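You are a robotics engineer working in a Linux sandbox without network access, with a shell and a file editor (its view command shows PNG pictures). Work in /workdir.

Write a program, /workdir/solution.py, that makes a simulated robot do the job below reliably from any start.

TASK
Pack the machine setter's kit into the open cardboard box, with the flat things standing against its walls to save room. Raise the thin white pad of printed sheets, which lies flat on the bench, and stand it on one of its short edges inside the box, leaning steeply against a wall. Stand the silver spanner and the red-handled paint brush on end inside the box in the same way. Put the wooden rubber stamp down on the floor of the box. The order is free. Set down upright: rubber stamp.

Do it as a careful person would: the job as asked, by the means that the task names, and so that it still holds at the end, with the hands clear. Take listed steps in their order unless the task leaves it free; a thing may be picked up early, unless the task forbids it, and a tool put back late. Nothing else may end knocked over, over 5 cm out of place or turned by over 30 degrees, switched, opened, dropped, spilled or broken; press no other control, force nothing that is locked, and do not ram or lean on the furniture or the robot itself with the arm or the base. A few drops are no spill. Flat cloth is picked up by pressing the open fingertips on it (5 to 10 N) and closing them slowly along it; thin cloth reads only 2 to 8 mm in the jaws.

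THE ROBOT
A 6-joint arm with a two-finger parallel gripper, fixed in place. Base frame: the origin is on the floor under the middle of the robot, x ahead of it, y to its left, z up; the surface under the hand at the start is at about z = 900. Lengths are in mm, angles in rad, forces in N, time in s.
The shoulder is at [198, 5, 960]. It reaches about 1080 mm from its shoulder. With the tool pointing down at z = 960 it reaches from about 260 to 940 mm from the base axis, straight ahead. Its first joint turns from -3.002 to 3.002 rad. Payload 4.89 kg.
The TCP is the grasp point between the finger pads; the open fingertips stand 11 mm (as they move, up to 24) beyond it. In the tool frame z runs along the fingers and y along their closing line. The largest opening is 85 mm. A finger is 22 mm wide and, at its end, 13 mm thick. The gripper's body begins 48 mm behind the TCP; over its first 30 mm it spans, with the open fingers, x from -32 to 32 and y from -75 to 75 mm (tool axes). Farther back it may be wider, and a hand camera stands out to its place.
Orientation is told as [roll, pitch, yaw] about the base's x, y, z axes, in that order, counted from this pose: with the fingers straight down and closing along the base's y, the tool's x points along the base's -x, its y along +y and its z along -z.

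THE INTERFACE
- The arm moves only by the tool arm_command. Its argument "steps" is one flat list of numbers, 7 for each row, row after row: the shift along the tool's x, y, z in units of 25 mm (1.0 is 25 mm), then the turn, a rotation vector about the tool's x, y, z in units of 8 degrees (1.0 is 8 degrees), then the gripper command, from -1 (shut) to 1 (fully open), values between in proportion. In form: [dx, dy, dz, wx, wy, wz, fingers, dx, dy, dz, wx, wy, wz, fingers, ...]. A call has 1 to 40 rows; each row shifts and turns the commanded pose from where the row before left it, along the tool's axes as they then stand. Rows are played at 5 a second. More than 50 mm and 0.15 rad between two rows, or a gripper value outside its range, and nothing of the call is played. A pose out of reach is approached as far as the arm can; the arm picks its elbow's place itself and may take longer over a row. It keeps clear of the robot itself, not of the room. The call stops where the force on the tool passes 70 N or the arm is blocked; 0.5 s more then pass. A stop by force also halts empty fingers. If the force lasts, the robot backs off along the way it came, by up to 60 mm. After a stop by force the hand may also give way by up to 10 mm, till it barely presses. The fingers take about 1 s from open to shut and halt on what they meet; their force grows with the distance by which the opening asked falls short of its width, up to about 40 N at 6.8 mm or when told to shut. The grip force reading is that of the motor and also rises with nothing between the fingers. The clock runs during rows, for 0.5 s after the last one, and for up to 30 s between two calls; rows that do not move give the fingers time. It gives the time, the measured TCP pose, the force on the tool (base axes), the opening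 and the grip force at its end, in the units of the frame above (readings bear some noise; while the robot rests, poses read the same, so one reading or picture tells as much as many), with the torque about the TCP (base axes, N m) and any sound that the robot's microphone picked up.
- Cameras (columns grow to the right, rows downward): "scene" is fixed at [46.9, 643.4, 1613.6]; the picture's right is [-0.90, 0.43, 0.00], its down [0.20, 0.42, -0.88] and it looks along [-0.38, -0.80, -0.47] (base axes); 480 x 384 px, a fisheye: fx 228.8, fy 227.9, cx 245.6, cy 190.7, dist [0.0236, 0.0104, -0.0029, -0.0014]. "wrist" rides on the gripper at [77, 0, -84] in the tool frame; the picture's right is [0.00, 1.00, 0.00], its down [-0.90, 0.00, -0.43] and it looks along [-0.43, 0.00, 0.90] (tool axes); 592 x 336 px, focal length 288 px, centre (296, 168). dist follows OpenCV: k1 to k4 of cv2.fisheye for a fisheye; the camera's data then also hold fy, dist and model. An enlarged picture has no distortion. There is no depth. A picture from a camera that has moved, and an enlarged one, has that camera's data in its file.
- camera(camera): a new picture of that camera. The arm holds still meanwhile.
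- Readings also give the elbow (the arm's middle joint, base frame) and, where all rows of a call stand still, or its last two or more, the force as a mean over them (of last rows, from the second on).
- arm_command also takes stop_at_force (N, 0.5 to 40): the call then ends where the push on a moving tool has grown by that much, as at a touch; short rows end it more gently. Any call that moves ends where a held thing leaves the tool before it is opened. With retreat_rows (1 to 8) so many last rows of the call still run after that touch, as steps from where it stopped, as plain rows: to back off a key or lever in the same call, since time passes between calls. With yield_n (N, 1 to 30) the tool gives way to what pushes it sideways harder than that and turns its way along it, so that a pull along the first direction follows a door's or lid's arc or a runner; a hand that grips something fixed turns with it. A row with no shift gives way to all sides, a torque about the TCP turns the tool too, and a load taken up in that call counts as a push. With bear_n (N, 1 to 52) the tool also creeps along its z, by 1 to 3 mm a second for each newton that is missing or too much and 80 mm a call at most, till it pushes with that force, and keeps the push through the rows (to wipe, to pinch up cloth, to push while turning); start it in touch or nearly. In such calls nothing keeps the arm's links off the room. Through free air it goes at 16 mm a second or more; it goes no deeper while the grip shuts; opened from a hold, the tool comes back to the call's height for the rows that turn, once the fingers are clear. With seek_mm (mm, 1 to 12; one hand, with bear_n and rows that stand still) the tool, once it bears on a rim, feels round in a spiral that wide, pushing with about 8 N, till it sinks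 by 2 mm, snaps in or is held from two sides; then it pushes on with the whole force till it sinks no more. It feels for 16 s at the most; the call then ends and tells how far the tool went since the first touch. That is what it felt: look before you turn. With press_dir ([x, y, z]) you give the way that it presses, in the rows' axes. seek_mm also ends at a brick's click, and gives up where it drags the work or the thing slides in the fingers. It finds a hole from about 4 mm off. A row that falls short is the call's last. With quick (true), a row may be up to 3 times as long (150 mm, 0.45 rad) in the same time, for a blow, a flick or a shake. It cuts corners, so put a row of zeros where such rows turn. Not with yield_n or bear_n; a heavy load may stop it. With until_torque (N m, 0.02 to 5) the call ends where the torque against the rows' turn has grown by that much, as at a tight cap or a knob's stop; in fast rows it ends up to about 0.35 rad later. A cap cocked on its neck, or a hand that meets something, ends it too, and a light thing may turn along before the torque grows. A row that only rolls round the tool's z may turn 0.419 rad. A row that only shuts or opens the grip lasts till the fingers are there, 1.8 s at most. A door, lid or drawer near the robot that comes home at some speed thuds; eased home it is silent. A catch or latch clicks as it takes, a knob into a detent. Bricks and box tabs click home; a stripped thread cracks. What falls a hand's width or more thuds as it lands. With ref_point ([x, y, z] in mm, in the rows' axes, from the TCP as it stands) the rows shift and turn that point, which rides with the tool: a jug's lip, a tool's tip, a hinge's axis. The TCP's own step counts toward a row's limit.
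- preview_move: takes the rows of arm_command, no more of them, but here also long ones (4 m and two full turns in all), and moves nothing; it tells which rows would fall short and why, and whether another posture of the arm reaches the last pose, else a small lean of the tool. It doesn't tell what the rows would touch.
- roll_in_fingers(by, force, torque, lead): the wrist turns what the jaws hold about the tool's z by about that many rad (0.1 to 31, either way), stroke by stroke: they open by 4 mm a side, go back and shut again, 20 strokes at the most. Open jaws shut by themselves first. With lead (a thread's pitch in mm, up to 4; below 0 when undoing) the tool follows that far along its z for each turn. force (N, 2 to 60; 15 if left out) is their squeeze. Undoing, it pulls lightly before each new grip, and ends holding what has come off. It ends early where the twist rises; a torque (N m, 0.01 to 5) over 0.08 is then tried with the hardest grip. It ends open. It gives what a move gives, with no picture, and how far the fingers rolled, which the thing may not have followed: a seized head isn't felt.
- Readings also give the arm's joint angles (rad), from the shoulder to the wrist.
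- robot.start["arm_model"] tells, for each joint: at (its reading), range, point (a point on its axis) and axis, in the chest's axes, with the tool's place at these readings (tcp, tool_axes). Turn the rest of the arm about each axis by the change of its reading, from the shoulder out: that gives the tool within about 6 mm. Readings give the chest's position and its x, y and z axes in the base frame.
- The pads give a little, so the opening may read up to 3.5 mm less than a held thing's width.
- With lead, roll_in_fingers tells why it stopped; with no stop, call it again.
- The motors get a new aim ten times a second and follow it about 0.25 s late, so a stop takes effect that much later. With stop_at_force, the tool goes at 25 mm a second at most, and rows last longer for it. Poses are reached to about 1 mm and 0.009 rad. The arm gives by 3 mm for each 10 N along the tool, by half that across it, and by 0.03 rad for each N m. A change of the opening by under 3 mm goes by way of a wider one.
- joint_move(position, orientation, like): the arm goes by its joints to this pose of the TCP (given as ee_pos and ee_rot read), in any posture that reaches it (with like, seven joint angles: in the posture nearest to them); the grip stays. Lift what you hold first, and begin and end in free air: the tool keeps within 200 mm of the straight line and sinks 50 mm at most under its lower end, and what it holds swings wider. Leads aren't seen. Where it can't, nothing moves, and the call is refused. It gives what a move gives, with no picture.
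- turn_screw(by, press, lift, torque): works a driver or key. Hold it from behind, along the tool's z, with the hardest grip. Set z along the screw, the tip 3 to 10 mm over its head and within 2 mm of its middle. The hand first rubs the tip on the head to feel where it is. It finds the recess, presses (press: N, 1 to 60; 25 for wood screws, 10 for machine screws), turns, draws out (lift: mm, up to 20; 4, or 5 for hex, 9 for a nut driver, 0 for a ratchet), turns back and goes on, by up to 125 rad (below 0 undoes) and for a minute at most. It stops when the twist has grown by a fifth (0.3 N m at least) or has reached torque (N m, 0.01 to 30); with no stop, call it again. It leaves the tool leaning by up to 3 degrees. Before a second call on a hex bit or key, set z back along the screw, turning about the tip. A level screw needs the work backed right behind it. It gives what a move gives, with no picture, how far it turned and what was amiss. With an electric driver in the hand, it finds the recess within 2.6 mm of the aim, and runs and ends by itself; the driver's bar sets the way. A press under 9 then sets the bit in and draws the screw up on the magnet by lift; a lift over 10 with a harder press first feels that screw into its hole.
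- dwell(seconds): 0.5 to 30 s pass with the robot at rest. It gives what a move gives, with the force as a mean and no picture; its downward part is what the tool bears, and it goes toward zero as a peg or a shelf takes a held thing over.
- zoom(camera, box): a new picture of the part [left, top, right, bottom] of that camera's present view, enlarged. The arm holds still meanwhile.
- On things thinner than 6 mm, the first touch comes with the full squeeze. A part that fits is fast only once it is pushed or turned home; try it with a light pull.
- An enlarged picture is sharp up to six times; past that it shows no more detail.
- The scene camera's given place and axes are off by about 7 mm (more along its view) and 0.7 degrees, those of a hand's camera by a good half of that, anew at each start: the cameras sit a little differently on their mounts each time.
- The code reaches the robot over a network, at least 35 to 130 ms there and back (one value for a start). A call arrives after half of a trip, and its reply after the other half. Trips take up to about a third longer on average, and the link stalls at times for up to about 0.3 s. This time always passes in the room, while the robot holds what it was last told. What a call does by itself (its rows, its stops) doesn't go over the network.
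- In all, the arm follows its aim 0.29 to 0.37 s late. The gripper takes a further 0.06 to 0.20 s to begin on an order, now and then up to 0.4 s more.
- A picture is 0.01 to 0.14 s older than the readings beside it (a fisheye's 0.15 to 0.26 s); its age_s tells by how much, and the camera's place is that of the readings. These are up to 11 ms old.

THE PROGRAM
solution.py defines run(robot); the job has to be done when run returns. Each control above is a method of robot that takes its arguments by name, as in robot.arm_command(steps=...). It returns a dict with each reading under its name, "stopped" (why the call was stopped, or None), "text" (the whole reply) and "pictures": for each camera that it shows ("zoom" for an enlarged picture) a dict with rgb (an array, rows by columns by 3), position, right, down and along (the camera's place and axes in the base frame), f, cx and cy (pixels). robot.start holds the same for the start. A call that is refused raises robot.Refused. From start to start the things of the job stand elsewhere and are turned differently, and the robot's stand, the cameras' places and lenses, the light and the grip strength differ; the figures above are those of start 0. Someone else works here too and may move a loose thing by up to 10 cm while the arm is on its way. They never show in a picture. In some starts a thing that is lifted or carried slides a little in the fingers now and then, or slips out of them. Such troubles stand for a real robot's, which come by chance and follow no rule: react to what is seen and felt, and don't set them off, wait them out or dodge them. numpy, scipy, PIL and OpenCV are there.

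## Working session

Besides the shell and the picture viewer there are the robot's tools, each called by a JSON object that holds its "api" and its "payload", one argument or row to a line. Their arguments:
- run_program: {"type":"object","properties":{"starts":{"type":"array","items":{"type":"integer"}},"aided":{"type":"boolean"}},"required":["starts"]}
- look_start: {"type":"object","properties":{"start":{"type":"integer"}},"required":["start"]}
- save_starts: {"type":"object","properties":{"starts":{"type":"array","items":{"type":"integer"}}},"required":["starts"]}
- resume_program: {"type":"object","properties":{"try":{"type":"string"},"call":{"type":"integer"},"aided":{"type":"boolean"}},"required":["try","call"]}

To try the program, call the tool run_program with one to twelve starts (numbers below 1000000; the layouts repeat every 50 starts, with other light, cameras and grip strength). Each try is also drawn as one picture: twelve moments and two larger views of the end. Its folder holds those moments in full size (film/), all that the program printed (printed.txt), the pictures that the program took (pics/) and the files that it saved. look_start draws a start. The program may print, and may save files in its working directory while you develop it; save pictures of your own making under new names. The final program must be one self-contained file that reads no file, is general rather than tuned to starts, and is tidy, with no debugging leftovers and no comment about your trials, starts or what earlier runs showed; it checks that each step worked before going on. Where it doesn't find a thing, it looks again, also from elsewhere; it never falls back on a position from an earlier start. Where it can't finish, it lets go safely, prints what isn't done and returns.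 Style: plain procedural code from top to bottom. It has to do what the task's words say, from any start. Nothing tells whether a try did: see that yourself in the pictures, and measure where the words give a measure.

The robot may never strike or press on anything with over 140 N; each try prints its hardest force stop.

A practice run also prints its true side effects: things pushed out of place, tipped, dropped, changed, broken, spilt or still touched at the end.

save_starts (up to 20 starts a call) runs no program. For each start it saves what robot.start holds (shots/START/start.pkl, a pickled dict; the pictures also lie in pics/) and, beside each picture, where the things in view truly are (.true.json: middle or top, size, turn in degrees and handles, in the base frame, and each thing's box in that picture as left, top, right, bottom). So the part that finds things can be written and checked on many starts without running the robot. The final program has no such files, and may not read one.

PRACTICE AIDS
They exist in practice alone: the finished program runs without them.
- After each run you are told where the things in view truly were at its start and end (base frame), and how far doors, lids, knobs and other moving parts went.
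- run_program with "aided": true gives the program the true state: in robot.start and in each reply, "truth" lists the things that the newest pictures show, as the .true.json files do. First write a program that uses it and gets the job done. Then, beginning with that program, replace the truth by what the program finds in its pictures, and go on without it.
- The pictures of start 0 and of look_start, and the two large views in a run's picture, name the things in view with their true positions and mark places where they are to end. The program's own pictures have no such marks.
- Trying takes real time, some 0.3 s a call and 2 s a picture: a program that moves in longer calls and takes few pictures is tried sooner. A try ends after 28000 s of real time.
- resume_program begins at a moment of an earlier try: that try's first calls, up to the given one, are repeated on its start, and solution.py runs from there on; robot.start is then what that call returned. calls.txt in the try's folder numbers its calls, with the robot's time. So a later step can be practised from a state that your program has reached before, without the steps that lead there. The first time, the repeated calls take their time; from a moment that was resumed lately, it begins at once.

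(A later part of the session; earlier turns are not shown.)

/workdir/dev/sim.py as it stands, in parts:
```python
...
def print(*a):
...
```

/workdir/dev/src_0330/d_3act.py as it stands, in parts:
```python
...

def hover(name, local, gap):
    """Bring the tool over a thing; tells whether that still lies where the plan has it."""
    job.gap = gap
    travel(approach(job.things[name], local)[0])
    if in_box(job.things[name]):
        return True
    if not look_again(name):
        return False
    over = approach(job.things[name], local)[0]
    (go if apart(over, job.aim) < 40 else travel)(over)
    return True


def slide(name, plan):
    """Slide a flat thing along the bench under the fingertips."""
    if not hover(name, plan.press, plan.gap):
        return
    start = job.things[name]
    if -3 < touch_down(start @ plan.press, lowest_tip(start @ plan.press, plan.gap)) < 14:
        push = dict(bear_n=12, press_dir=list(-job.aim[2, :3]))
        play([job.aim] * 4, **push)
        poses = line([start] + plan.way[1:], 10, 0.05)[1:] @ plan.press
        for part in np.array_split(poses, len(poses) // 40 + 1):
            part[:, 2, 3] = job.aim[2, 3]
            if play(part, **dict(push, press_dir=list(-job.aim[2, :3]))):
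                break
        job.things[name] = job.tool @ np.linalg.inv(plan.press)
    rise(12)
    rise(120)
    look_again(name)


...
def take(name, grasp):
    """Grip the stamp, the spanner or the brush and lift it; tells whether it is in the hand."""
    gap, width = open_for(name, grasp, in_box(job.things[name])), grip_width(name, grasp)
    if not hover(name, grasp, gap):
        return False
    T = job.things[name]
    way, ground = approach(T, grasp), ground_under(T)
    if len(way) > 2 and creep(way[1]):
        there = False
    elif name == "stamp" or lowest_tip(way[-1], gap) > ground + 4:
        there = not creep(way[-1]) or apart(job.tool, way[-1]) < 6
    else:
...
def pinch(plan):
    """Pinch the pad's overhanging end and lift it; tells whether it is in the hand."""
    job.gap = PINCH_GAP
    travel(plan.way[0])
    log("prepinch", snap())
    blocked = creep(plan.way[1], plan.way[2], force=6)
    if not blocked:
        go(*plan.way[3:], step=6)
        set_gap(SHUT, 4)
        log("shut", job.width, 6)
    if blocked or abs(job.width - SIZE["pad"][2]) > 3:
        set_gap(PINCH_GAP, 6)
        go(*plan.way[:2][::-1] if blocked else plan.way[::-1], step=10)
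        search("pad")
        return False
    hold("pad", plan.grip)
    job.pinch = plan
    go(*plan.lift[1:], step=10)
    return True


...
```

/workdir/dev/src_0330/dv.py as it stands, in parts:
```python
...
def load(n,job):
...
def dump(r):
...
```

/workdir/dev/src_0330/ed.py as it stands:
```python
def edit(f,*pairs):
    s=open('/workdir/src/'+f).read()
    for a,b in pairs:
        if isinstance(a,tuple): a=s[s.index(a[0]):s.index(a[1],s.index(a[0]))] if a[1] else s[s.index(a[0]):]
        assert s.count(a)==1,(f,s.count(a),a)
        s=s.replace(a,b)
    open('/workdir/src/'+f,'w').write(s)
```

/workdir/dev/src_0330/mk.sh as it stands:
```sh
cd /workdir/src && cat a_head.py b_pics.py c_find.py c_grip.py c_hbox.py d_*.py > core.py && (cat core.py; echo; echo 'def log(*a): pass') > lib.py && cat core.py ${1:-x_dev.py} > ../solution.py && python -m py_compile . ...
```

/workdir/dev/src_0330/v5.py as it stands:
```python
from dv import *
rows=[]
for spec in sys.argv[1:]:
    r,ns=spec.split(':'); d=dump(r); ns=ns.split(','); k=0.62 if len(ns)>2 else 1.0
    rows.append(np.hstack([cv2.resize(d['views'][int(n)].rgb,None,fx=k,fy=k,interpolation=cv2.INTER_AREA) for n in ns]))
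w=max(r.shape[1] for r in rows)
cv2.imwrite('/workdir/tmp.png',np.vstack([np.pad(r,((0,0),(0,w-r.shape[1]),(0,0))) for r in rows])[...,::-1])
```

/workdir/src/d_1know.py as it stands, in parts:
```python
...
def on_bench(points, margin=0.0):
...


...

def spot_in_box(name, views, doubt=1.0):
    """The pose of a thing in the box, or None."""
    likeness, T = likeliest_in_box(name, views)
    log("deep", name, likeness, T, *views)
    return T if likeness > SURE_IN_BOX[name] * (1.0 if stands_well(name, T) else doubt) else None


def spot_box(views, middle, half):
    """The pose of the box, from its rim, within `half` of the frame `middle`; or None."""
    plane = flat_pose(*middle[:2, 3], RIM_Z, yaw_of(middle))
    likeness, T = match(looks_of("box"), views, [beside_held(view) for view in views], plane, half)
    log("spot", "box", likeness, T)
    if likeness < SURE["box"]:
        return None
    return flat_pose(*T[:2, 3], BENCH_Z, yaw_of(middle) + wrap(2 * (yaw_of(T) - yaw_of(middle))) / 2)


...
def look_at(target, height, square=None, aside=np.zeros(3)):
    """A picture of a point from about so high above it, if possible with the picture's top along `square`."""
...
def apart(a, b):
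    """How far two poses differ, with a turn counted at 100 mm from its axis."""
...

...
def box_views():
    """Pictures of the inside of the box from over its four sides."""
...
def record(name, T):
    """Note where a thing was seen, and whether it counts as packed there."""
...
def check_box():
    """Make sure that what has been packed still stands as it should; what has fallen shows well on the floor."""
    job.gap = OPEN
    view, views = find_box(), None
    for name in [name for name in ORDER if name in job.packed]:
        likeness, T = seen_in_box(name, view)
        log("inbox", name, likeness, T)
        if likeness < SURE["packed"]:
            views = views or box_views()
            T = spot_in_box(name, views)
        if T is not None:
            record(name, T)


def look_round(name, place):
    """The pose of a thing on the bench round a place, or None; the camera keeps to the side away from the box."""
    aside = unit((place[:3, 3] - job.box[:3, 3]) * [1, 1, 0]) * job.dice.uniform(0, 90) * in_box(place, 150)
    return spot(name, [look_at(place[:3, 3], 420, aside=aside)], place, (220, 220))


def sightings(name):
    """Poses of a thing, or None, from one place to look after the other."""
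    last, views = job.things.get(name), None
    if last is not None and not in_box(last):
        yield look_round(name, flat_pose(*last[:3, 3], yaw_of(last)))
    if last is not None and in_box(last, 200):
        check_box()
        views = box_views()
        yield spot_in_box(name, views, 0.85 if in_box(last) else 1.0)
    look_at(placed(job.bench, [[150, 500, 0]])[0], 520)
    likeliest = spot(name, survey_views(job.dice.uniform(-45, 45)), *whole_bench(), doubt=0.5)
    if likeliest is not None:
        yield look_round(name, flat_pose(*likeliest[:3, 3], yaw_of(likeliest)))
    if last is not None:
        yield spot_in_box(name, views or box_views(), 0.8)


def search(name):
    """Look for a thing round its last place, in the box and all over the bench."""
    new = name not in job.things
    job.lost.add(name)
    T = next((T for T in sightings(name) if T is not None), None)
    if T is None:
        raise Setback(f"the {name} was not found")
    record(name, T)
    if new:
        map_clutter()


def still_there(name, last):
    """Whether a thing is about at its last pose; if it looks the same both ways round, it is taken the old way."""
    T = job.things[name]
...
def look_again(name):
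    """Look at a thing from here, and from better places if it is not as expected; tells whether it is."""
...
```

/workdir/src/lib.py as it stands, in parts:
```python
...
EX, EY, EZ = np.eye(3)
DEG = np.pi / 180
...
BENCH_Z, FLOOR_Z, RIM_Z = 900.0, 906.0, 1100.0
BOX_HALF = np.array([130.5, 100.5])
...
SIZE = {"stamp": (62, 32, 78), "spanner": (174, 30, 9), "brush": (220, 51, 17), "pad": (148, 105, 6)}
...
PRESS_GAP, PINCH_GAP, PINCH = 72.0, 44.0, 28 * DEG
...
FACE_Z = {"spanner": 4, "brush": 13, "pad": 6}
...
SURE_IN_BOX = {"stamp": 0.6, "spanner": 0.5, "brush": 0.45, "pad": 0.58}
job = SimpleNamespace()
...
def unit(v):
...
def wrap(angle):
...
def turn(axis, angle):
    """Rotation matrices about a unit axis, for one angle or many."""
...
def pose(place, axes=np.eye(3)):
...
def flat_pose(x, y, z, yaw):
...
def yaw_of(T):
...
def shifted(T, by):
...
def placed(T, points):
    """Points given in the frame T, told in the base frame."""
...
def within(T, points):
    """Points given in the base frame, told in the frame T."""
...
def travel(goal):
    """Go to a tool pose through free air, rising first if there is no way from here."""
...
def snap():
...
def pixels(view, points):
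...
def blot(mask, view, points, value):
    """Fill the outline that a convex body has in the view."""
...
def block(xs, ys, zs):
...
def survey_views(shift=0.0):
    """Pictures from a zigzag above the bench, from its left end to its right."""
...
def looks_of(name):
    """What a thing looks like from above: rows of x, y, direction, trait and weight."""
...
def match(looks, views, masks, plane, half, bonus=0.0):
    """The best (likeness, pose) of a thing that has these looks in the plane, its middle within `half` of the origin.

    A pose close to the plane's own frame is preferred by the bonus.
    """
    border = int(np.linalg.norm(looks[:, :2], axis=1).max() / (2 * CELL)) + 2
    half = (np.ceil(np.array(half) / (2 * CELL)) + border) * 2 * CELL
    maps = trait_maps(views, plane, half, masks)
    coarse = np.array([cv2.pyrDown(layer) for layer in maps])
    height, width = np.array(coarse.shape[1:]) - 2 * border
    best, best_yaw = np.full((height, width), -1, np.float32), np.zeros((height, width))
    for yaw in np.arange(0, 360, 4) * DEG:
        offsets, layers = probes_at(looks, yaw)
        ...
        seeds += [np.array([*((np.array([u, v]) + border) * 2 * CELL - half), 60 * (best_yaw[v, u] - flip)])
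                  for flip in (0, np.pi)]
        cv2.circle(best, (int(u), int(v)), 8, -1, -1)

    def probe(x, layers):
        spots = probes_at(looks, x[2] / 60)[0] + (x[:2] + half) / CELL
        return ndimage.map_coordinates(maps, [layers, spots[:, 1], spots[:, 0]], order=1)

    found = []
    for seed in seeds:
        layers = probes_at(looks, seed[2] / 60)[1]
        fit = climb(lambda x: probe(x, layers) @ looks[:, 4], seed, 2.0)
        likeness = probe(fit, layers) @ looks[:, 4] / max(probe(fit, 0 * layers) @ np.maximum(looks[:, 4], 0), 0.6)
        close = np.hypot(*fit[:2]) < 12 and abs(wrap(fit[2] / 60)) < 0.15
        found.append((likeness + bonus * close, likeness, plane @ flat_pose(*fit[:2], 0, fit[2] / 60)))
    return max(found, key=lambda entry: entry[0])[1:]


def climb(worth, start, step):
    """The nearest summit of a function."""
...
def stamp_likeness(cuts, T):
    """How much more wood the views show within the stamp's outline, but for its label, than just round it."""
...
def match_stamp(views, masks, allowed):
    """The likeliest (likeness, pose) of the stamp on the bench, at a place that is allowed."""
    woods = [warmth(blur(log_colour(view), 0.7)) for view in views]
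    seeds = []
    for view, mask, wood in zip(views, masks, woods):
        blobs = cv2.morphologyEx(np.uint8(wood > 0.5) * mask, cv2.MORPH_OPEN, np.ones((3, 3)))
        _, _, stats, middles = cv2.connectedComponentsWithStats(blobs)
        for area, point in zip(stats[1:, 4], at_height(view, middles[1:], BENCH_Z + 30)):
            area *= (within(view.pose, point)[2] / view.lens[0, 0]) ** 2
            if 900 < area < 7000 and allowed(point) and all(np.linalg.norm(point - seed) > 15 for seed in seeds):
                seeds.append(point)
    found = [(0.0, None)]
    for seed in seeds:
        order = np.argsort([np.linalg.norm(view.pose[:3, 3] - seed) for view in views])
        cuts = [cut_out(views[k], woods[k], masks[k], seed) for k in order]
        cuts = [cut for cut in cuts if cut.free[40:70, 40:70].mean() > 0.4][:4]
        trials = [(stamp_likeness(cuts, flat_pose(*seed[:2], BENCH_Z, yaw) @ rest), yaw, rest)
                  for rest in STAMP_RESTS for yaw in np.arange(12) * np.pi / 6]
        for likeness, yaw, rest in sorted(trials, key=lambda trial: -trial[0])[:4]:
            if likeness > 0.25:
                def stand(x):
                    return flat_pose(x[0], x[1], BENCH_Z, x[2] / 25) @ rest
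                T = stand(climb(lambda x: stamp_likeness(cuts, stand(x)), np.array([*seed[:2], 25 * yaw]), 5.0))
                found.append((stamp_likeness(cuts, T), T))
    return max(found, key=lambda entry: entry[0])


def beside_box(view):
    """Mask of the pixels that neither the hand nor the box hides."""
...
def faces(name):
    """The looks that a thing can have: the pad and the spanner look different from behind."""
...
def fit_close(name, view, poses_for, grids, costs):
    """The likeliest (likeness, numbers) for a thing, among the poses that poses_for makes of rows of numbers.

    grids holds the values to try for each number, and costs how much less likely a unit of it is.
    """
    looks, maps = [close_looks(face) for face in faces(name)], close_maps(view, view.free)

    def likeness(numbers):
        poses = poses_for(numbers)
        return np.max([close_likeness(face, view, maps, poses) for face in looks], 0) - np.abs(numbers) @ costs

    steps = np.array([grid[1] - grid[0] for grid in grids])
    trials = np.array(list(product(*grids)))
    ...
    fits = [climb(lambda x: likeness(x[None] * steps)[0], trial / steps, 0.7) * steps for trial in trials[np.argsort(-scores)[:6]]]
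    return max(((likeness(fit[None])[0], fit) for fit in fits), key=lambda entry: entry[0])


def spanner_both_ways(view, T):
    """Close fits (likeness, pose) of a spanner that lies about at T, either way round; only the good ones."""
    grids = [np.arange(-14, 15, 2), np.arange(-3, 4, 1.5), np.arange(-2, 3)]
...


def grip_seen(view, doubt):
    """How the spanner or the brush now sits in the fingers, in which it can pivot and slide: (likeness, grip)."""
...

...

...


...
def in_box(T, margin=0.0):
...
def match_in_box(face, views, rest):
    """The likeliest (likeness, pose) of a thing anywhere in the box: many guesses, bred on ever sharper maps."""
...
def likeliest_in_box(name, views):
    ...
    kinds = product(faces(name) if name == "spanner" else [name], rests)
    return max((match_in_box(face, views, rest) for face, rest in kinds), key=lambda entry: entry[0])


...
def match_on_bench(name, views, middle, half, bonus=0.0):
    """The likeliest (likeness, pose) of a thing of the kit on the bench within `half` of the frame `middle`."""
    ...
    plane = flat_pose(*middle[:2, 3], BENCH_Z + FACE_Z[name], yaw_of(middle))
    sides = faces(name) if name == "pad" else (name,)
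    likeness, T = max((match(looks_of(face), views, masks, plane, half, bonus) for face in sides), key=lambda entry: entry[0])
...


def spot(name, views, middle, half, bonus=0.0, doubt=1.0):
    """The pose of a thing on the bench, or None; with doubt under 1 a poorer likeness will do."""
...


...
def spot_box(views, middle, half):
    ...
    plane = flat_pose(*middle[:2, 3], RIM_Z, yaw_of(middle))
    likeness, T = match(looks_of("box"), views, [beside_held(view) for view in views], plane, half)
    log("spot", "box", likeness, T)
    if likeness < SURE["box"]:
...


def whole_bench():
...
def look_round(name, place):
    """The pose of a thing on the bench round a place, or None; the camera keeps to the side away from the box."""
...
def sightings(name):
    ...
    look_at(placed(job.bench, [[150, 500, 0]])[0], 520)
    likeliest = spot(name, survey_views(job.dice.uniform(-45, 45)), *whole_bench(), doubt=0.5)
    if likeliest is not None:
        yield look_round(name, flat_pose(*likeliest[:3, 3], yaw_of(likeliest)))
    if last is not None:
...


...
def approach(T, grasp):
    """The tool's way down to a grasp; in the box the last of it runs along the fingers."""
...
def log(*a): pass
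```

View /workdir/tmp.png

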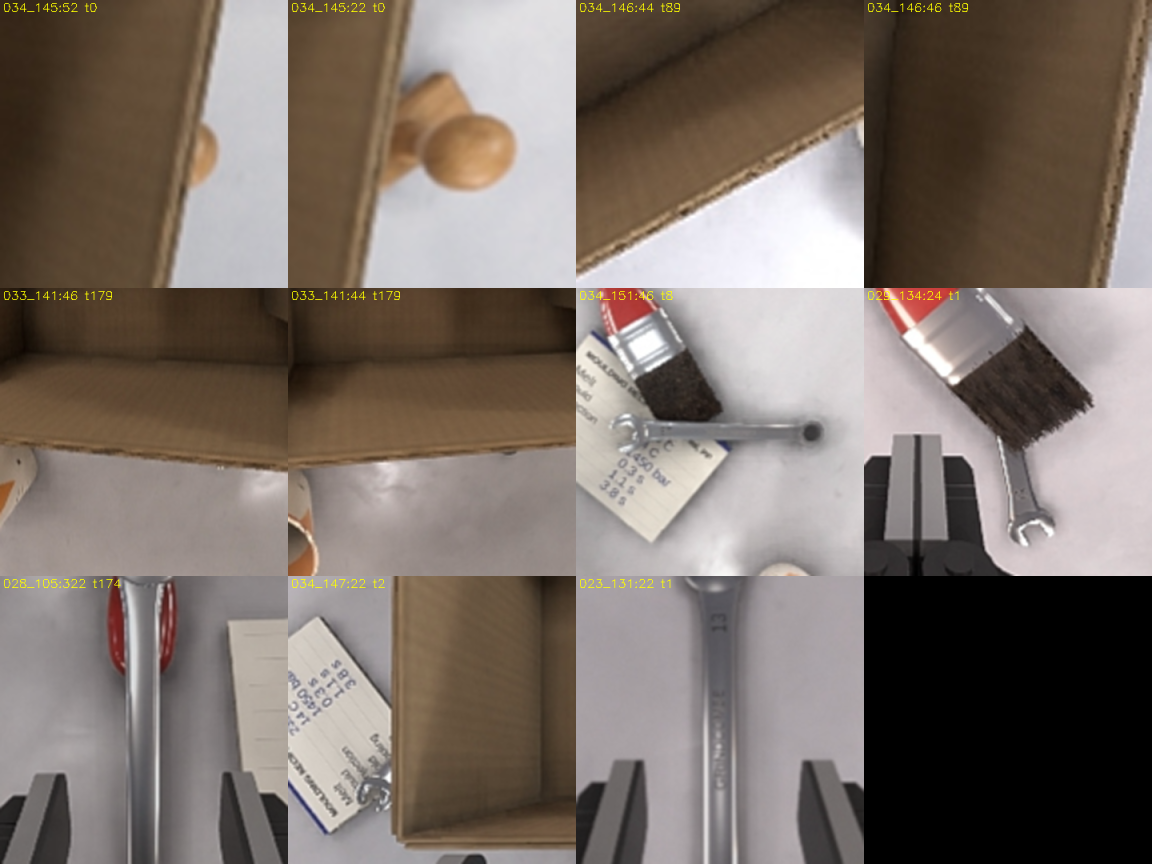

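```bash
cd /workdir/src; cat > /tmp/e1.py <<'EOF'
import sys; sys.path.insert(0,'/workdir/src')
from ed import edit
edit('c_find.py',
('''        trials = [(stamp_likeness(cuts, flat_pose(*seed[:2], BENCH_Z, yaw) @ rest), yaw, rest)
                  for rest in STAMP_RESTS for yaw in np.arange(12) * np.pi / 6]
''','''        rests = STAMP_RESTS + [shifted(STAMP_RESTS[1], 15 * EY)]
        trials = [(stamp_likeness(cuts, flat_pose(*seed[:2], BENCH_Z, yaw) @ rest), yaw, rest)
                  for rest, yaw in product(rests, np.arange(12) * np.pi / 6)]
'''))
EOF
python /tmp/e1.py; sh mk.sh; python t36.py stamp all; cat > /tmp/q.py <<'EOF'
from dv import *
from lib import *
for r,n in (('033_start141',74),('023_start131',22),('034_start151',46),('034_start151',45)):
    d=dump(r); job.__dict__.update(d['job']); v=d['views'][n]; job.box=v.box; job.held=None
    c=np.array(v.tr['spanner']['centre'],float); mid=flat_pose(c[0]+25,c[1]-25,904,0.3)
    l,T=match(looks_of('spanner'),[v],[beside_box(v)],mid,(100,100)); print(r,n,round(l,2),(T[:2,3]-c[:2]).round(),[(round(a,2),(b[:2,3]-c[:2]).round(),round(np.degrees(yaw_of(b))-v.tr['spanner']['yaw'])) for a,b in spanner_both_ways(v,T)])
EOF
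PYTHONPATH=. python /tmp/q.py; python v5.py 023_start131:22
```

```text
34 034_145:52 t0 none|034_146:44 t89 none|034_146:46 t89 none|034_145:22 t0 0.66 BAD e13 y87|033_134:28 t89 0.76|033_134:16 t89 0.77|034_151:36 t89 0.78|027_100:28 t89 0.79|034_150:49 t89 0.79|027_100:29 t89 0.79|034_151:37 t89 0.79|034_150:48 t89 0.80|034_152:23 t89 0.81|034_152:24 t89 0.82|029_111:52 t89 0.86|028_107:200 t89 0.89|033_138:23 t108 0.89
median 0.8785428792816924Traceback (most recent call last):
  File "/tmp/q.py", line 1, in <module>
    from dv import *
  File "/workdir/src/dv.py", line 3, in <module>
    import numpy as np, cv2
ModuleNotFoundError: No module named 'cv2'
```

View /workdir/tmp.png

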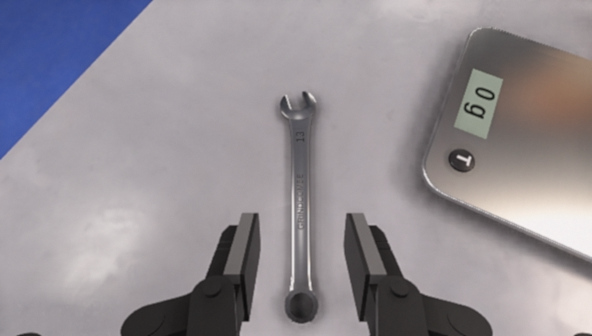

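```bash
cd /workdir/src; cp /tmp/q.py q.py; python q.py; cat /tmp/o1.txt /tmp/o2.txt
```

```text
033_start141 74 0.47 [3. 3.] [(np.float64(0.75), array([ 1., -1.]), 0)]
023_start131 22 0.73 [134. -84.] []
034_start151 46 0.34 [-0. -1.] []
034_start151 45 0.37 [-0. -0.] [(np.float64(0.7), array([ 0., -0.]), 0)]
18 028_106 | brush 0.62 e3 6/9 | no pad 0.24 (36) | stamp 0.68 e2 89/89 | no spanner 0.39 (49) 48s
22 028_107 | brush 0.65 e2 73/74 | no pad 0.43 (4) | stamp 0.65 e3 89/89 | spanner 0.97 e7 14/12 50s
45 033_137 | brush 0.74 e3 76/77 | pad 1.07 e4 38/142 | STAMP 0.35 e63 108/0 | no spanner 0.39 (28) 50s
47 033_138 | no brush 0.21 (91) | no pad 0.26 (91) | stamp 0.90 e3 108/108 | no spanner 0.32 (45) 55s
```

```bash
cd /workdir/src; cat > /tmp/e1.py <<'EOF'
import sys; sys.path.insert(0,'/workdir/src')
from ed import edit
edit('c_find.py',
('''    """The best (likeness, pose) of a thing that has these looks in the plane, its middle within `half` of the origin.

    A pose close to the plane's own frame is preferred by the bonus.
    """''','''    """A few (likeness, pose), best first, of a thing with these looks in the plane, within `half` of its origin.

    A pose close to the plane's own frame is preferred by the bonus.
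    """'''),
('''    return max(found, key=lambda entry: entry[0])[1:]


def climb''','''    return [entry[1:] for entry in sorted(found, key=lambda entry: -entry[0])]


def likeliest(found):
    return max(found, key=lambda entry: entry[0], default=(0.0, None))


def climb'''),
('''    found = [(0.0, None)]
''','''    found = []
'''),
('''                found.append((stamp_likeness(cuts, T), T))
    return max(found, key=lambda entry: entry[0])''','''                found.append((stamp_likeness(cuts, T), T))
    return likeliest(found)'''))
edit('c_grip.py',
('''    return max(((likeness(fit[None])[0], fit) for fit in fits), key=lambda entry: entry[0])''','''    return likeliest((likeness(fit[None])[0], fit) for fit in fits)'''),
(('def spanner_both_ways','def grip_seen'),'''def closer_look(view, guesses):
    """Close fits (likeness, pose) of the spanner near these guesses, either way round."""
    grids = [np.arange(-14, 15, 2), np.arange(-3, 4, 1.5), np.arange(-2, 3)]
    distinct = [T for k, T in enumerate(guesses) if all(np.linalg.norm(T[:3, 3] - other[:3, 3]) > 15 for other in guesses[:k])]
    for T, flip in product(distinct, (0, np.pi)):
        def poses(numbers):
            return T @ flat_pose(0, 0, 0, flip) @ pose(numbers * [1, 1, 0], turn(EZ, numbers[:, 2] * DEG))
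        likeness, numbers = fit_close("spanner", view, poses, grids, np.zeros(3))
        yield likeness - 0.06, poses(numbers[None])[0]


'''))
edit('c_hbox.py',
('''    return max((match_in_box(face, views, rest) for face, rest in kinds), key=lambda entry: entry[0])''','''    return likeliest(match_in_box(face, views, rest) for face, rest in kinds)'''))
edit('d_1know.py',
(('    sides = faces(name) if','def spot(name'),'''    sink = (SIZE[name][2] / 2 - FACE_Z[name]) * EZ
    found = [[(likeness, shifted(T, sink)) for likeness, T in match(looks_of(face), views, masks, plane, half, bonus)]
             for face in (faces(name) if name == "pad" else [name])]
    if name == "spanner" and len(views) == 1:
        return likeliest(closer_look(views[0], [T for likeness, T in found[0] if likeness > 0.28]))
    return likeliest(best for best, *_ in found)


'''),
('''plane, half)
    log("spot", "box"''','''plane, half)[0]
    log("spot", "box"'''),
('''    likeliest = spot(name, survey_views(job.dice.uniform(-45, 45)), *whole_bench(), doubt=0.5)
    if likeliest is not None:
        yield look_round(name, flat_pose(*likeliest[:3, 3], yaw_of(likeliest)))''','''    guess = spot(name, survey_views(job.dice.uniform(-45, 45)), *whole_bench(), doubt=0.5)
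    if guess is not None:
        yield look_round(name, flat_pose(*guess[:3, 3], yaw_of(guess)))'''))
EOF
python /tmp/e1.py; sh mk.sh; time python t36.py spanner all; cat > t37.py <<'EOF'
# t37.py name : false positives of the bench matcher in views that show other places
from dv import *
from lib import *
import lib as L, os
exec(os.environ.get('X',''),L.__dict__)
D=pickle.load(open('/workdir/data/bench.pkl','rb')); name=sys.argv[1]; res=[]
for r,n,nm,v,t,J in D[::int(sys.argv[2])]:
    v.rgb=cv2.imdecode(v.rgb,1); v.free=cv2.imdecode(v.free,0)
    job.__dict__.update(J,box=v.box,held=None,things={},lost=set())
    c=np.array(t['centre'],float); mid=flat_pose(c[0],c[1],900,0.3)
    if name in v.tr and 'centre' in v.tr[name]:
        q=v.tr[name]; m=np.zeros_like(v.free); blot(m,v,placed(flat_pose(*q['centre'],q['yaw']*DEG),block(*np.outer(np.array(SIZE[name])/2+10,(-1,1)))),1); v.free=v.free*(1-m)
    l,T=match_on_bench(name,[v],mid,(220,220))
    res.append((l,f'{r[:3]}_{r[9:]}:{n} {l:.2f} {None if T is None else pixels(v,T[:3,3]).round()}'))
res.sort(reverse=True); print(name,len(res),'|'.join(s for l,s in res[:8]))
EOF
time python t37.py spanner 3
```

```text
54 033_141:46 t179 none|034_147:22 t2 0.30 BAD e87 y-99|033_141:44 t179 0.33 BAD e117 y-100|029_134:24 t1 0.37 BAD e58 y-172|028_105:322 t174 0.45 BAD e11 y-8|034_151:46 t8 0.56|034_151:19 t1 0.61|034_152:41 t1 0.62|022_109:41 t1 0.63|034_151:45 t8 0.64|029_111:99 t1 0.67|023_129:120 t1 0.69|023_119:26 t1 0.69|022_118:22 t1 0.71|034_148:23 t1 0.71|022_108:62 t1 0.72|029_120:30 t1 0.72|023_129:57 t1 0.74|028_105:323 t174 0.74|034_146:16 t1 0.74|021_2:28 t1 0.76|033_134:18 t1 0.76|021_2:62 t179 0.76|021_2:61 t179 0.80|023_126:17 t1 0.80|028_106:181 t1 0.81|027_100:40 t1 0.83|029_132:18 t1 0.83|023_121:18 t1 0.84|022_115:32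 t1 0.84|022_101:27 t1 0.84|027_104:27 t1 0.85|029_135:30 t1 0.85|027_102:31 t1 0.86|021_10:28 t1 0.87|029_120:34 t1 0.88|022_109:87 t1 0.88|023_131:22 t1 0.89|023_129:114 t1 0.89|034_150:34 t1 0.89|033_143:30 t1 0.91|029_133:28 t1 0.91|023_119:28 t1 0.94|029_128:28 t1 0.95|029_132:29 t1 0.96|034_145:40 t1 0.96|028_106:170 t1 0.98|033_143:29 t1 0.98|023_125:29 t1 0.99|022_112:27 t1 1.01|027_103:27 t1 1.01|033_137:70 t1 1.02|034_147:16 t1 1.03|021_10:27 t1 1.05
median 0.8314366801998352
spanner 75 029_111:52 0.55 [197. 193.]|033_138:23 0.49 [239. 233.]|029_134:21 0.48 [ 38. 227.]|034_152:17 0.48 [339.  49.]|034_148:42 0.46 [126.  45.]|028_105:331 0.46 [77. 66.]|029_134:35 0.45 [136. 239.]|034_147:39 0.42 [526.  34.]
real	2m58.962s
user	1m50.084s
sys	0m3.862s

real	4m34.357s
user	2m43.832s
sys	0m16.987s
```

```bash
cd /workdir/src; cat t34.py; python t34.py 2>&1 | cut -c1-150 | tail -70; cat /tmp/o1.txt /tmp/o2.txt
```

```text
from dv import *
import lib as L, glob, re
for f in sorted(glob.glob('/workdir/runs/0[1-9]*/log.txt')):
    r=f.split('/')[3]
    if r<'017': continue
    ls=open(f).read().splitlines()
    for i,l in enumerate(ls):
        m=re.search(r'left the tool.*rows (\d+) p \[(.*?)\] w \S+ held (stamp|brush|pad|spanner) since (\S+)',l)
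        if not m: continue
        st=sorted(glob.glob(f'/workdir/runs/{r}/state*.pkl'))
        if not st: continue
        j=pickle.load(open(st[0],'rb')); p=np.array(eval(m[2]))
        nx=next((x for x in ls[i:] if f'MOVED {m[3]}' in x),''); q=re.search(r'-> \[(.*?)\] \S+ tilt (\S+)',nx)
        e=(L.within(j['box'],np.array(q[1].split(),float)).round().astype(int).tolist(),q[2]) if q else None
        print(r[:3],r[9:],m[3],'since',m[4],'rows',m[1],'tcp/box',L.within(j['box'],p).round().astype(int).tolist(),'depth',round(L.within(j['bench'],p)[0]),'->',e)
021 2 brush since 5.4 rows 40 tcp/box [120, 533, 129] depth 196 -> ([162, 496, 8], '179')
021 2 brush since 30.3 rows 5 tcp/box [103, 0, 233] depth 315 -> ([102, 1, 114], '103')
021 2 spanner since 3.6 rows 5 tcp/box [84, 795, 95] depth 96 -> ([101, 782, 4], '179')
021 2 pad since 10.8 rows 32 tcp/box [54, 270, 404] depth 200 -> ([96, 205, 3], '0')
022 108 stamp since 3.6 rows 5 tcp/box [-276, -391, 128] depth 64 -> ([-78, -41, 22], '89')
022 108 stamp since 12.7 rows 17 tcp/box [-14, -5, 256] depth 192 -> ([-78, -41, 22], '89')
022 108 spanner since 3.6 rows 5 tcp/box [251, 767, 96] depth 200 -> ([218, 806, 4], '1')
022 108 spanner since 70.7 rows 40 tcp/box [82, 4, 304] depth 280 -> ([35, -1, 10], '179')
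022 108 pad since 10.6 rows 38 tcp/box [17, 272, 252] depth 134 -> ([-8, 344, 3], '180')
022 109 stamp since 20.5 rows 13 tcp/box [-17, 13, 279] depth 235 -> ([17, 66, 28], '108')
022 118 stamp since 14.9 rows 18 tcp/box [1, -50, 428] depth 198 -> ([-72, -48, 22], '89')
023 129 stamp since 19.6 rows 40 tcp/box [1, -1, 235] depth 228 -> ([15, 62, 22], '89')
023 129 brush since 3.4 rows 5 tcp/box [97, 563, 62] depth 198 -> ([88, 501, 8], '0')
023 129 brush since 20.9 rows 26 tcp/box [94, 0, 269] depth 320 -> ([113, -7, 115], '82')
023 129 spanner since 7.6 rows 40 tcp/box [67, 493, 172] depth 184 -> ([97, 566, 4], '1')
027 100 stamp since 9.1 rows 28 tcp/box [24, -200, 291] depth 198 -> ([101, -483, 16], '89')
028 105 stamp since 4.3 rows 18 tcp/box [-10, -44, 162] depth 135 -> ([3, -9, 45], '0')
028 105 brush since 1.4 rows 4 tcp/box [-37, 24, 45] depth 93 -> ([-1, 11, 14], '179')
028 105 brush since 1.5 rows 4 tcp/box [-29, 24, 46] depth 101 -> ([8, 12, 14], '179')
028 105 brush since 2.4 rows 4 tcp/box [100, 363, 41] depth 151 -> ([26, 368, 8], '179')
028 105 pad since 18.5 rows 27 tcp/box [173, 312, 336] depth 234 -> ([234, 380, 3], '0')
028 107 brush since 3.8 rows 5 tcp/box [-130, 650, 96] depth 108 -> ([-127, 574, 8], '0')
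028 107 brush since 7.6 rows 28 tcp/box [-53, 489, 205] depth 188 -> ([-85, 500, 8], '0')
028 107 brush since 4.2 rows 5 tcp/box [-84, 581, 95] depth 156 -> ([-87, 502, 8], '0')
028 107 spanner since 2.5 rows 4 tcp/box [-53, -288, 42] depth 196 -> ([-100, -268, 4], '1')
028 107 spanner since 7.1 rows 33 tcp/box [-54, -315, 136] depth 195 -> ([-100, -268, 4], '1')
028 107 pad since 20.2 rows 40 tcp/box [-35, -72, 272] depth 212 -> ([-31, -72, 78], '106')
029 111 stamp since 19.9 rows 40 tcp/box [29, 57, 187] depth 281 -> ([17, 1, 22], '89')
029 111 stamp since 17.0 rows 40 tcp/box [32, 57, 206] depth 281 -> ([98, 122, 28], '108')
029 111 brush since 21.6 rows 9 tcp/box [-44, 79, 386] depth 292 -> ([8, 90, 32], '12')
029 111 spanner since 2.2 rows 4 tcp/box [-637, -38, 40] depth 92 -> None
029 111 pad since 10.7 rows 34 tcp/box [-127, -9, 382] depth 193 -> ([-234, 10, 3], '180')
029 120 brush since 9.0 rows 20 tcp/box [144, 494, 102] depth 214 -> ([161, 523, 8], '0')
029 132 brush since 6.3 rows 40 tcp/box [-130, 432, 136] depth 122 -> ([-63, 454, 8], '0')
029 133 spanner since 8.0 rows 12 tcp/box [131, 791, 130] depth 147 -> ([120, 793, 4], '1')
029 134 brush since 7.3 rows 34 tcp/box [33, 474, 215] depth 235 -> ([-16, 554, 15], '9')
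029 134 pad since 11.5 rows 36 tcp/box [39, 192, 382] depth 214 -> ([-119, 243, 3], '0')
029 134 pad since 10.9 rows 33 tcp/box [-8, 353, 325] depth 183 -> ([14, 391, 3], '0')
029 135 brush since 9.5 rows 20 tcp/box [646, 20, 53] depth 184 -> ([619, -2, 8], '0')
029 135 pad since 20.5 rows 25 tcp/box [512, 75, 211] depth 124 -> ([517, 2, 3], '0')
029 136 pad since 10.5 rows 39 tcp/box [-41, 358, 195] depth 217 -> ([-30, 388, 3], '0')
033 134 stamp since 3.8 rows 5 tcp/box [91, -493, 130] depth 197 -> ([35, -464, 16], '89')
033 134 brush since 2.4 rows 4 tcp/box [-52, 299, 41] depth 131 -> ([-1, -73, 114], '77')
033 134 brush since 2.1 rows 4 tcp/box [-55, 301, 41] depth 128 -> ([-1, -73, 114], '77')
033 135 spanner since 16.8 rows 40 tcp/box [280, 61, 365] depth 130 -> ([110, 429, -756], '179')
033 135 stamp since 23.4 rows 40 tcp/box [-2, -2, 185] depth 183 -> ([-4, -20, 45], '0')
033 137 pad since 18.0 rows 31 tcp/box [332, 79, 374] depth 111 -> ([262, 9, 3], '180')
033 138 stamp since 19.2 rows 7 tcp/box [-5, 6, 291] depth 186 -> ([60, -27, 28], '108')
033 138 brush since 2.3 rows 4 tcp/box [-464, -58, 41] depth 122 -> ([-483, 16, 8], '0')
033 138 brush since 3.9 rows 5 tcp/box [-466, -61, 93] depth 120 -> ([-483, 16, 8], '0')
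033 141 pad since 22.0 rows 40 tcp/box [-58, 401, 134] depth 128 -> ([-36, 365, 3], '0')
033 141 spanner since 8.2 rows 8 tcp/box [12, 809, 130] depth 147 -> ([6, 828, 4], '1')
033 141 spanner since 18.7 rows 40 tcp/box [-3, 49, 363] depth 226 -> ([17, 165, 4], '179')
033 141 stamp since 22.4 rows 40 tcp/box [-2, -3, 127] depth 233 -> ([-7, -2, 45], '0')
034 146 spanner since 15.6 rows 32 tcp/box [-715, -57, 127] depth 175 -> None
18 028_106 | brush 0.62 e3 6/9 | no pad 0.24 (36) | stamp 0.68 e2 89/89 | no spanner 0.39 (49) 48s
22 028_107 | brush 0.65 e2 73/74 | no pad 0.43 (4) | stamp 0.65 e3 89/89 | spanner 0.97 e7 14/12 50s
27 029_111 | no brush 0.27 (76) | no pad 0.24 (91) | stamp 0.66 e3 108/108 | no spanner 0.34 (80) 27s
31 029_111 | brush 0.46 e6 12/12 | no pad 0.27 (5) | STAMP 0.48 e25 0/109 | no spanner 0.35 (59) 45s
33 029_111 | brush 0.47 e6 12/12 | no pad 0.27 (14) | STAMP 0.52 e25 0/109 | spanner 0.54 e5 78/77 49s
34 029_123 | brush 0.69 e2 72/74 | pad 0.90 e6 72/106 | stamp 0.99 e2 0/0 | spanner 1.16 e2 8/1 37s
35 029_134 | no brush 0.28 (93) | no pad 0.30 (88) | stamp 1.00 e1 0/0 | no spanner 0.38 (91) 40s
45 033_137 | brush 0.74 e3 76/77 | pad 1.07 e4 38/142 | STAMP 0.35 e63 108/0 | no spanner 0.39 (28) 50s
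47 033_138 | no brush 0.21 (91) | no pad 0.26 (91) | stamp 0.90 e3 108/108 | no spanner 0.32 (45) 55s
49 033_141 | brush 0.74 e3 74/76 | PAD 0.76 e9 73/106 | no stamp 0.31 (108) | no spanner 0.37 (75) 27s
52 034_145 | no brush 0.21 (88) | no pad 0.28 (90) | no stamp 0.19 (108) | SPANNER 0.45 e37 93/90 46s
55 034_147 | no brush 0.31 (90) | pad 1.33 e3 1/0 | no stamp 0.32 (108) | no spanner 0.39 (13) 37s
57 034_147 | brush 0.82 e1 4/176 | pad 0.96 e4 0/0 | STAMP 0.31 e61 0/0 | no spanner 0.36 (16) 37s
59 034_149 | no brush 0.28 (91) | no pad 0.29 (83) | no stamp 0.25 (108) | SPANNER 0.58 e9 104/86 40s
61 034_149 | brush 0.61 e4 79/80 | no pad 0.36 (86) | stamp 0.88 e2 89/89 | SPANNER 0.55 e10 53/81 43s
```

```bash
cd /workdir/src; cat > q.py <<'EOF'
from dv import *
from lib import *
import glob,re
ims=[]
for f in sorted(glob.glob('/workdir/runs/03[34]*/log.txt')):
    r=f.split('/')[3]; ns=re.findall(r'prepinch pic(\d+)',open(f).read())
    if not ns: continue
    d=dump(r); job.__dict__.update(d['job'])
    for n in ns:
        v=d['views'][int(n)]; job.box=v.box; job.held=None; last=v.things['pad']
        l,T=match_on_bench('pad',[v],last,(60,60),0.08)
        print(r,n,round(l,2),within(last,T[:3,3]).round(1)[:2],round(np.degrees(wrap(yaw_of(T)-yaw_of(last))),1),'true',within(last,v.tr['pad']['centre']).round(1) if 'pad' in v.tr else None)
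        ims.append(cv2.resize(v.rgb,None,fx=0.5,fy=0.5,interpolation=cv2.INTER_AREA))
ims=ims[:15]
while len(ims)%5: ims.append(0*ims[0])
cv2.imwrite('/workdir/tmp.png',np.vstack([np.hstack(ims[i:i+5]) for i in range(0,len(ims),5)])[...,::-1])
EOF
python q.py
```

```text
033_start111 26 0.92 [-1.7  0.9] 0.8 true [ 0.5 -1.   0. ]
033_start123 29 0.92 [-1.4  0.4] -1.6 true [-0.5 -0.1  0. ]
033_start134 48 0.92 [ 1.  -0.9] -0.5 true [-0.   0.1  0. ]
033_start135 30 0.87 [0.  1.5] -0.0 true [1.  0.5 0. ]
033_start137 28 0.9 [-0.9  2. ] 0.7 true [-0.6  0.6  0. ]
033_start137 32 0.77 [ 3.4 -1.5] 0.0 true [3.7 1.7 0. ]
033_start138 40 0.63 [0.9 1.3] -0.2 true [ 3.4 -0.5  0. ]
033_start139 26 0.83 [-0.5  0. ] -0.0 true [-0.6 -0.5  0. ]
033_start140 29 0.83 [0.7 2.7] -0.9 true [1.7 1.2 0. ]
033_start141 32 0.91 [ 2.  -0.8] 0.7 true [ 1.2 -0.3  0. ]
033_start141 36 0.91 [ 2.3 -0.8] 1.0 true [ 0.6 -0.9  0. ]
033_start142 44 0.9 [2.5 1.5] 0.0 true [ 4.8 -1.2  0. ]
033_start143 26 0.92 [1.4 1.4] -1.2 true [3.2 1.1 0. ]
033_start144 25 0.91 [0.8 0.8] -0.7 true [1.1 1.6 0. ]
034_start145 27 0.5 [61.5 65. ] -8.3 true [60.1 73.6  0. ]
034_start145 31 0.89 [2. 0.] -0.0 true [1.4 0.  0. ]
034_start147 27 0.88 [0.  1.6] 0.9 true [0.6 0.5 0. ]
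034_start148 32 0.87 [ 1.2 -0.7] 0.9 true [ 0.4 -1.   0. ]
034_start148 36 0.86 [1.1 0.6] 1.0 true [ 1.2 -0.5  0. ]
034_start149 30 0.91 [1.2 0. ] -0.0 true [ 3.3 -1.3  0. ]
034_start150 17 0.85 [-1.5  1.5] 0.0 true [1.9 0.2 0. ]
034_start150 21 0.84 [-0.9  2. ] -0.5 true [1.9 1.  0. ]
034_start152 45 0.89 [0. 0.] -0.0 true [0.6 0.6 0. ]
```

View /workdir/tmp.png

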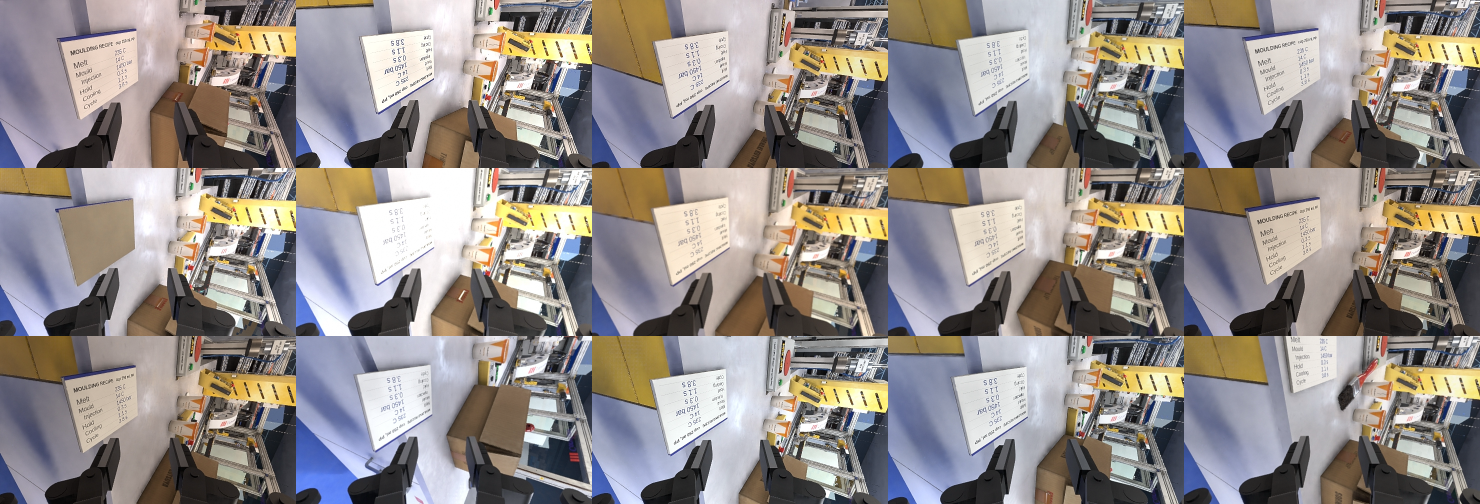

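```bash
cd /workdir/src; cat > /tmp/e1.py <<'EOF'
import sys; sys.path.insert(0,'/workdir/src')
from ed import edit
edit('d_1know.py',
(('def spot_in_box','def spot_box'),'''def spot_in_box(name, views):
    """How likely a thing is in the box, on a scale where 1 is sure, and its pose there."""
    likeness, T = likeliest_in_box(name, views)
    log("deep", name, likeness, T, *views)
    return likeness / SURE_IN_BOX[name], T


'''),
('''            views = views or box_views()
            T = spot_in_box(name, views)
        if T is not None:
            record(name, T)
''','''            views = views or box_views()
            sureness, T = spot_in_box(name, views)
            if sureness < 1:
                continue
        record(name, T)
'''),
(('def look_round','def search'),'''def look_round(name, place):
    """The pose of a thing on the bench round a place, or None; the camera keeps to the side away from the box."""
    place = flat_pose(*place[:2, 3], BENCH_Z, yaw_of(place))
    aside = unit(place[:3, 3] - job.box[:3, 3]) * job.dice.uniform(10, 70) * in_box(place, 150)
    return spot(name, [look_at(place[:3, 3], 420, aside=aside)], place, (220, 220))


def sightings(name):
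    """Poses of a thing, or None, from one place to look after the other; a doubtful one comes last."""
    last, sureness = job.things.get(name), None
    if last is not None and not in_box(last):
        yield look_round(name, last)
    if last is not None and in_box(last, 200):
        check_box()
        sureness, boxed = spot_in_box(name, box_views())
        yield boxed if sureness > 1 else None
    else:
        yield from sightings_on_bench(name)
    sides = [job.box @ pose([*(BOX_HALF + 70) * side, 0]) for side in ((1, 0), (0, 1), (-1, 0), (0, -1))]
    for side in sorted(sides, key=lambda side: np.linalg.norm(side[:3, 3] - job.things.get(name, job.bench)[:3, 3])):
        if on_bench(side[:3, 3], -40):
            yield look_round(name, side)
    if sureness is None:
        sureness, boxed = spot_in_box(name, box_views())
    else:
        yield from sightings_on_bench(name)
    yield boxed if sureness > 0.8 else None


def sightings_on_bench(name):
    look_at(placed(job.bench, [[150, 500, 0]])[0], 520)
    guess = spot(name, survey_views(job.dice.uniform(-45, 45)), *whole_bench(), doubt=0.5)
    if guess is not None:
        yield look_round(name, guess)


'''))
edit('d_3act.py',
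(('def hover','def slide'),'''def hover(name, way_for, gap):
    """Bring the tool to the start of a way that depends on a thing's pose; tells whether that is still there."""
    job.gap = gap
    travel(way_for(job.things[name])[0])
    if in_box(job.things[name]):
        return True
    if not look_again(name):
        return False
    over = way_for(job.things[name])[0]
    (go if apart(over, job.aim) < 40 else travel)(over)
    return True


'''),
('''    if not hover(name, plan.press, plan.gap):''','''    if not hover(name, lambda T: approach(T, plan.press), plan.gap):'''),
('''    if not hover(name, grasp, gap):''','''    if not hover(name, lambda T: approach(T, grasp), gap):'''),
('''    job.gap = PINCH_GAP
    travel(plan.way[0])
    log("prepinch", snap())
''','''    if not hover("pad", lambda T: plan.way, PINCH_GAP):
        return False
'''),
('''< 14:
        push =''','''< 14:
        log("pressed", name, snap())
        push ='''))
EOF
python /tmp/e1.py; sh mk.sh; cat /tmp/o1.txt /tmp/o2.txt | tail -4; pgrep -f t35
```

```text
57 034_147 | brush 0.82 e1 4/176 | pad 0.96 e4 0/0 | STAMP 0.31 e61 0/0 | no spanner 0.36 (16) 37s
59 034_149 | no brush 0.28 (91) | no pad 0.29 (83) | no stamp 0.25 (108) | SPANNER 0.58 e9 104/86 40s
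61 034_149 | brush 0.61 e4 79/80 | no pad 0.36 (86) | stamp 0.88 e2 89/89 | SPANNER 0.55 e10 53/81 43s
64 034_150 | brush 0.58 e2 81/82 | pad 1.19 e4 0/0 | no stamp 0.34 (89) | SPANNER 0.58 e32 21/179 36s
6542
```

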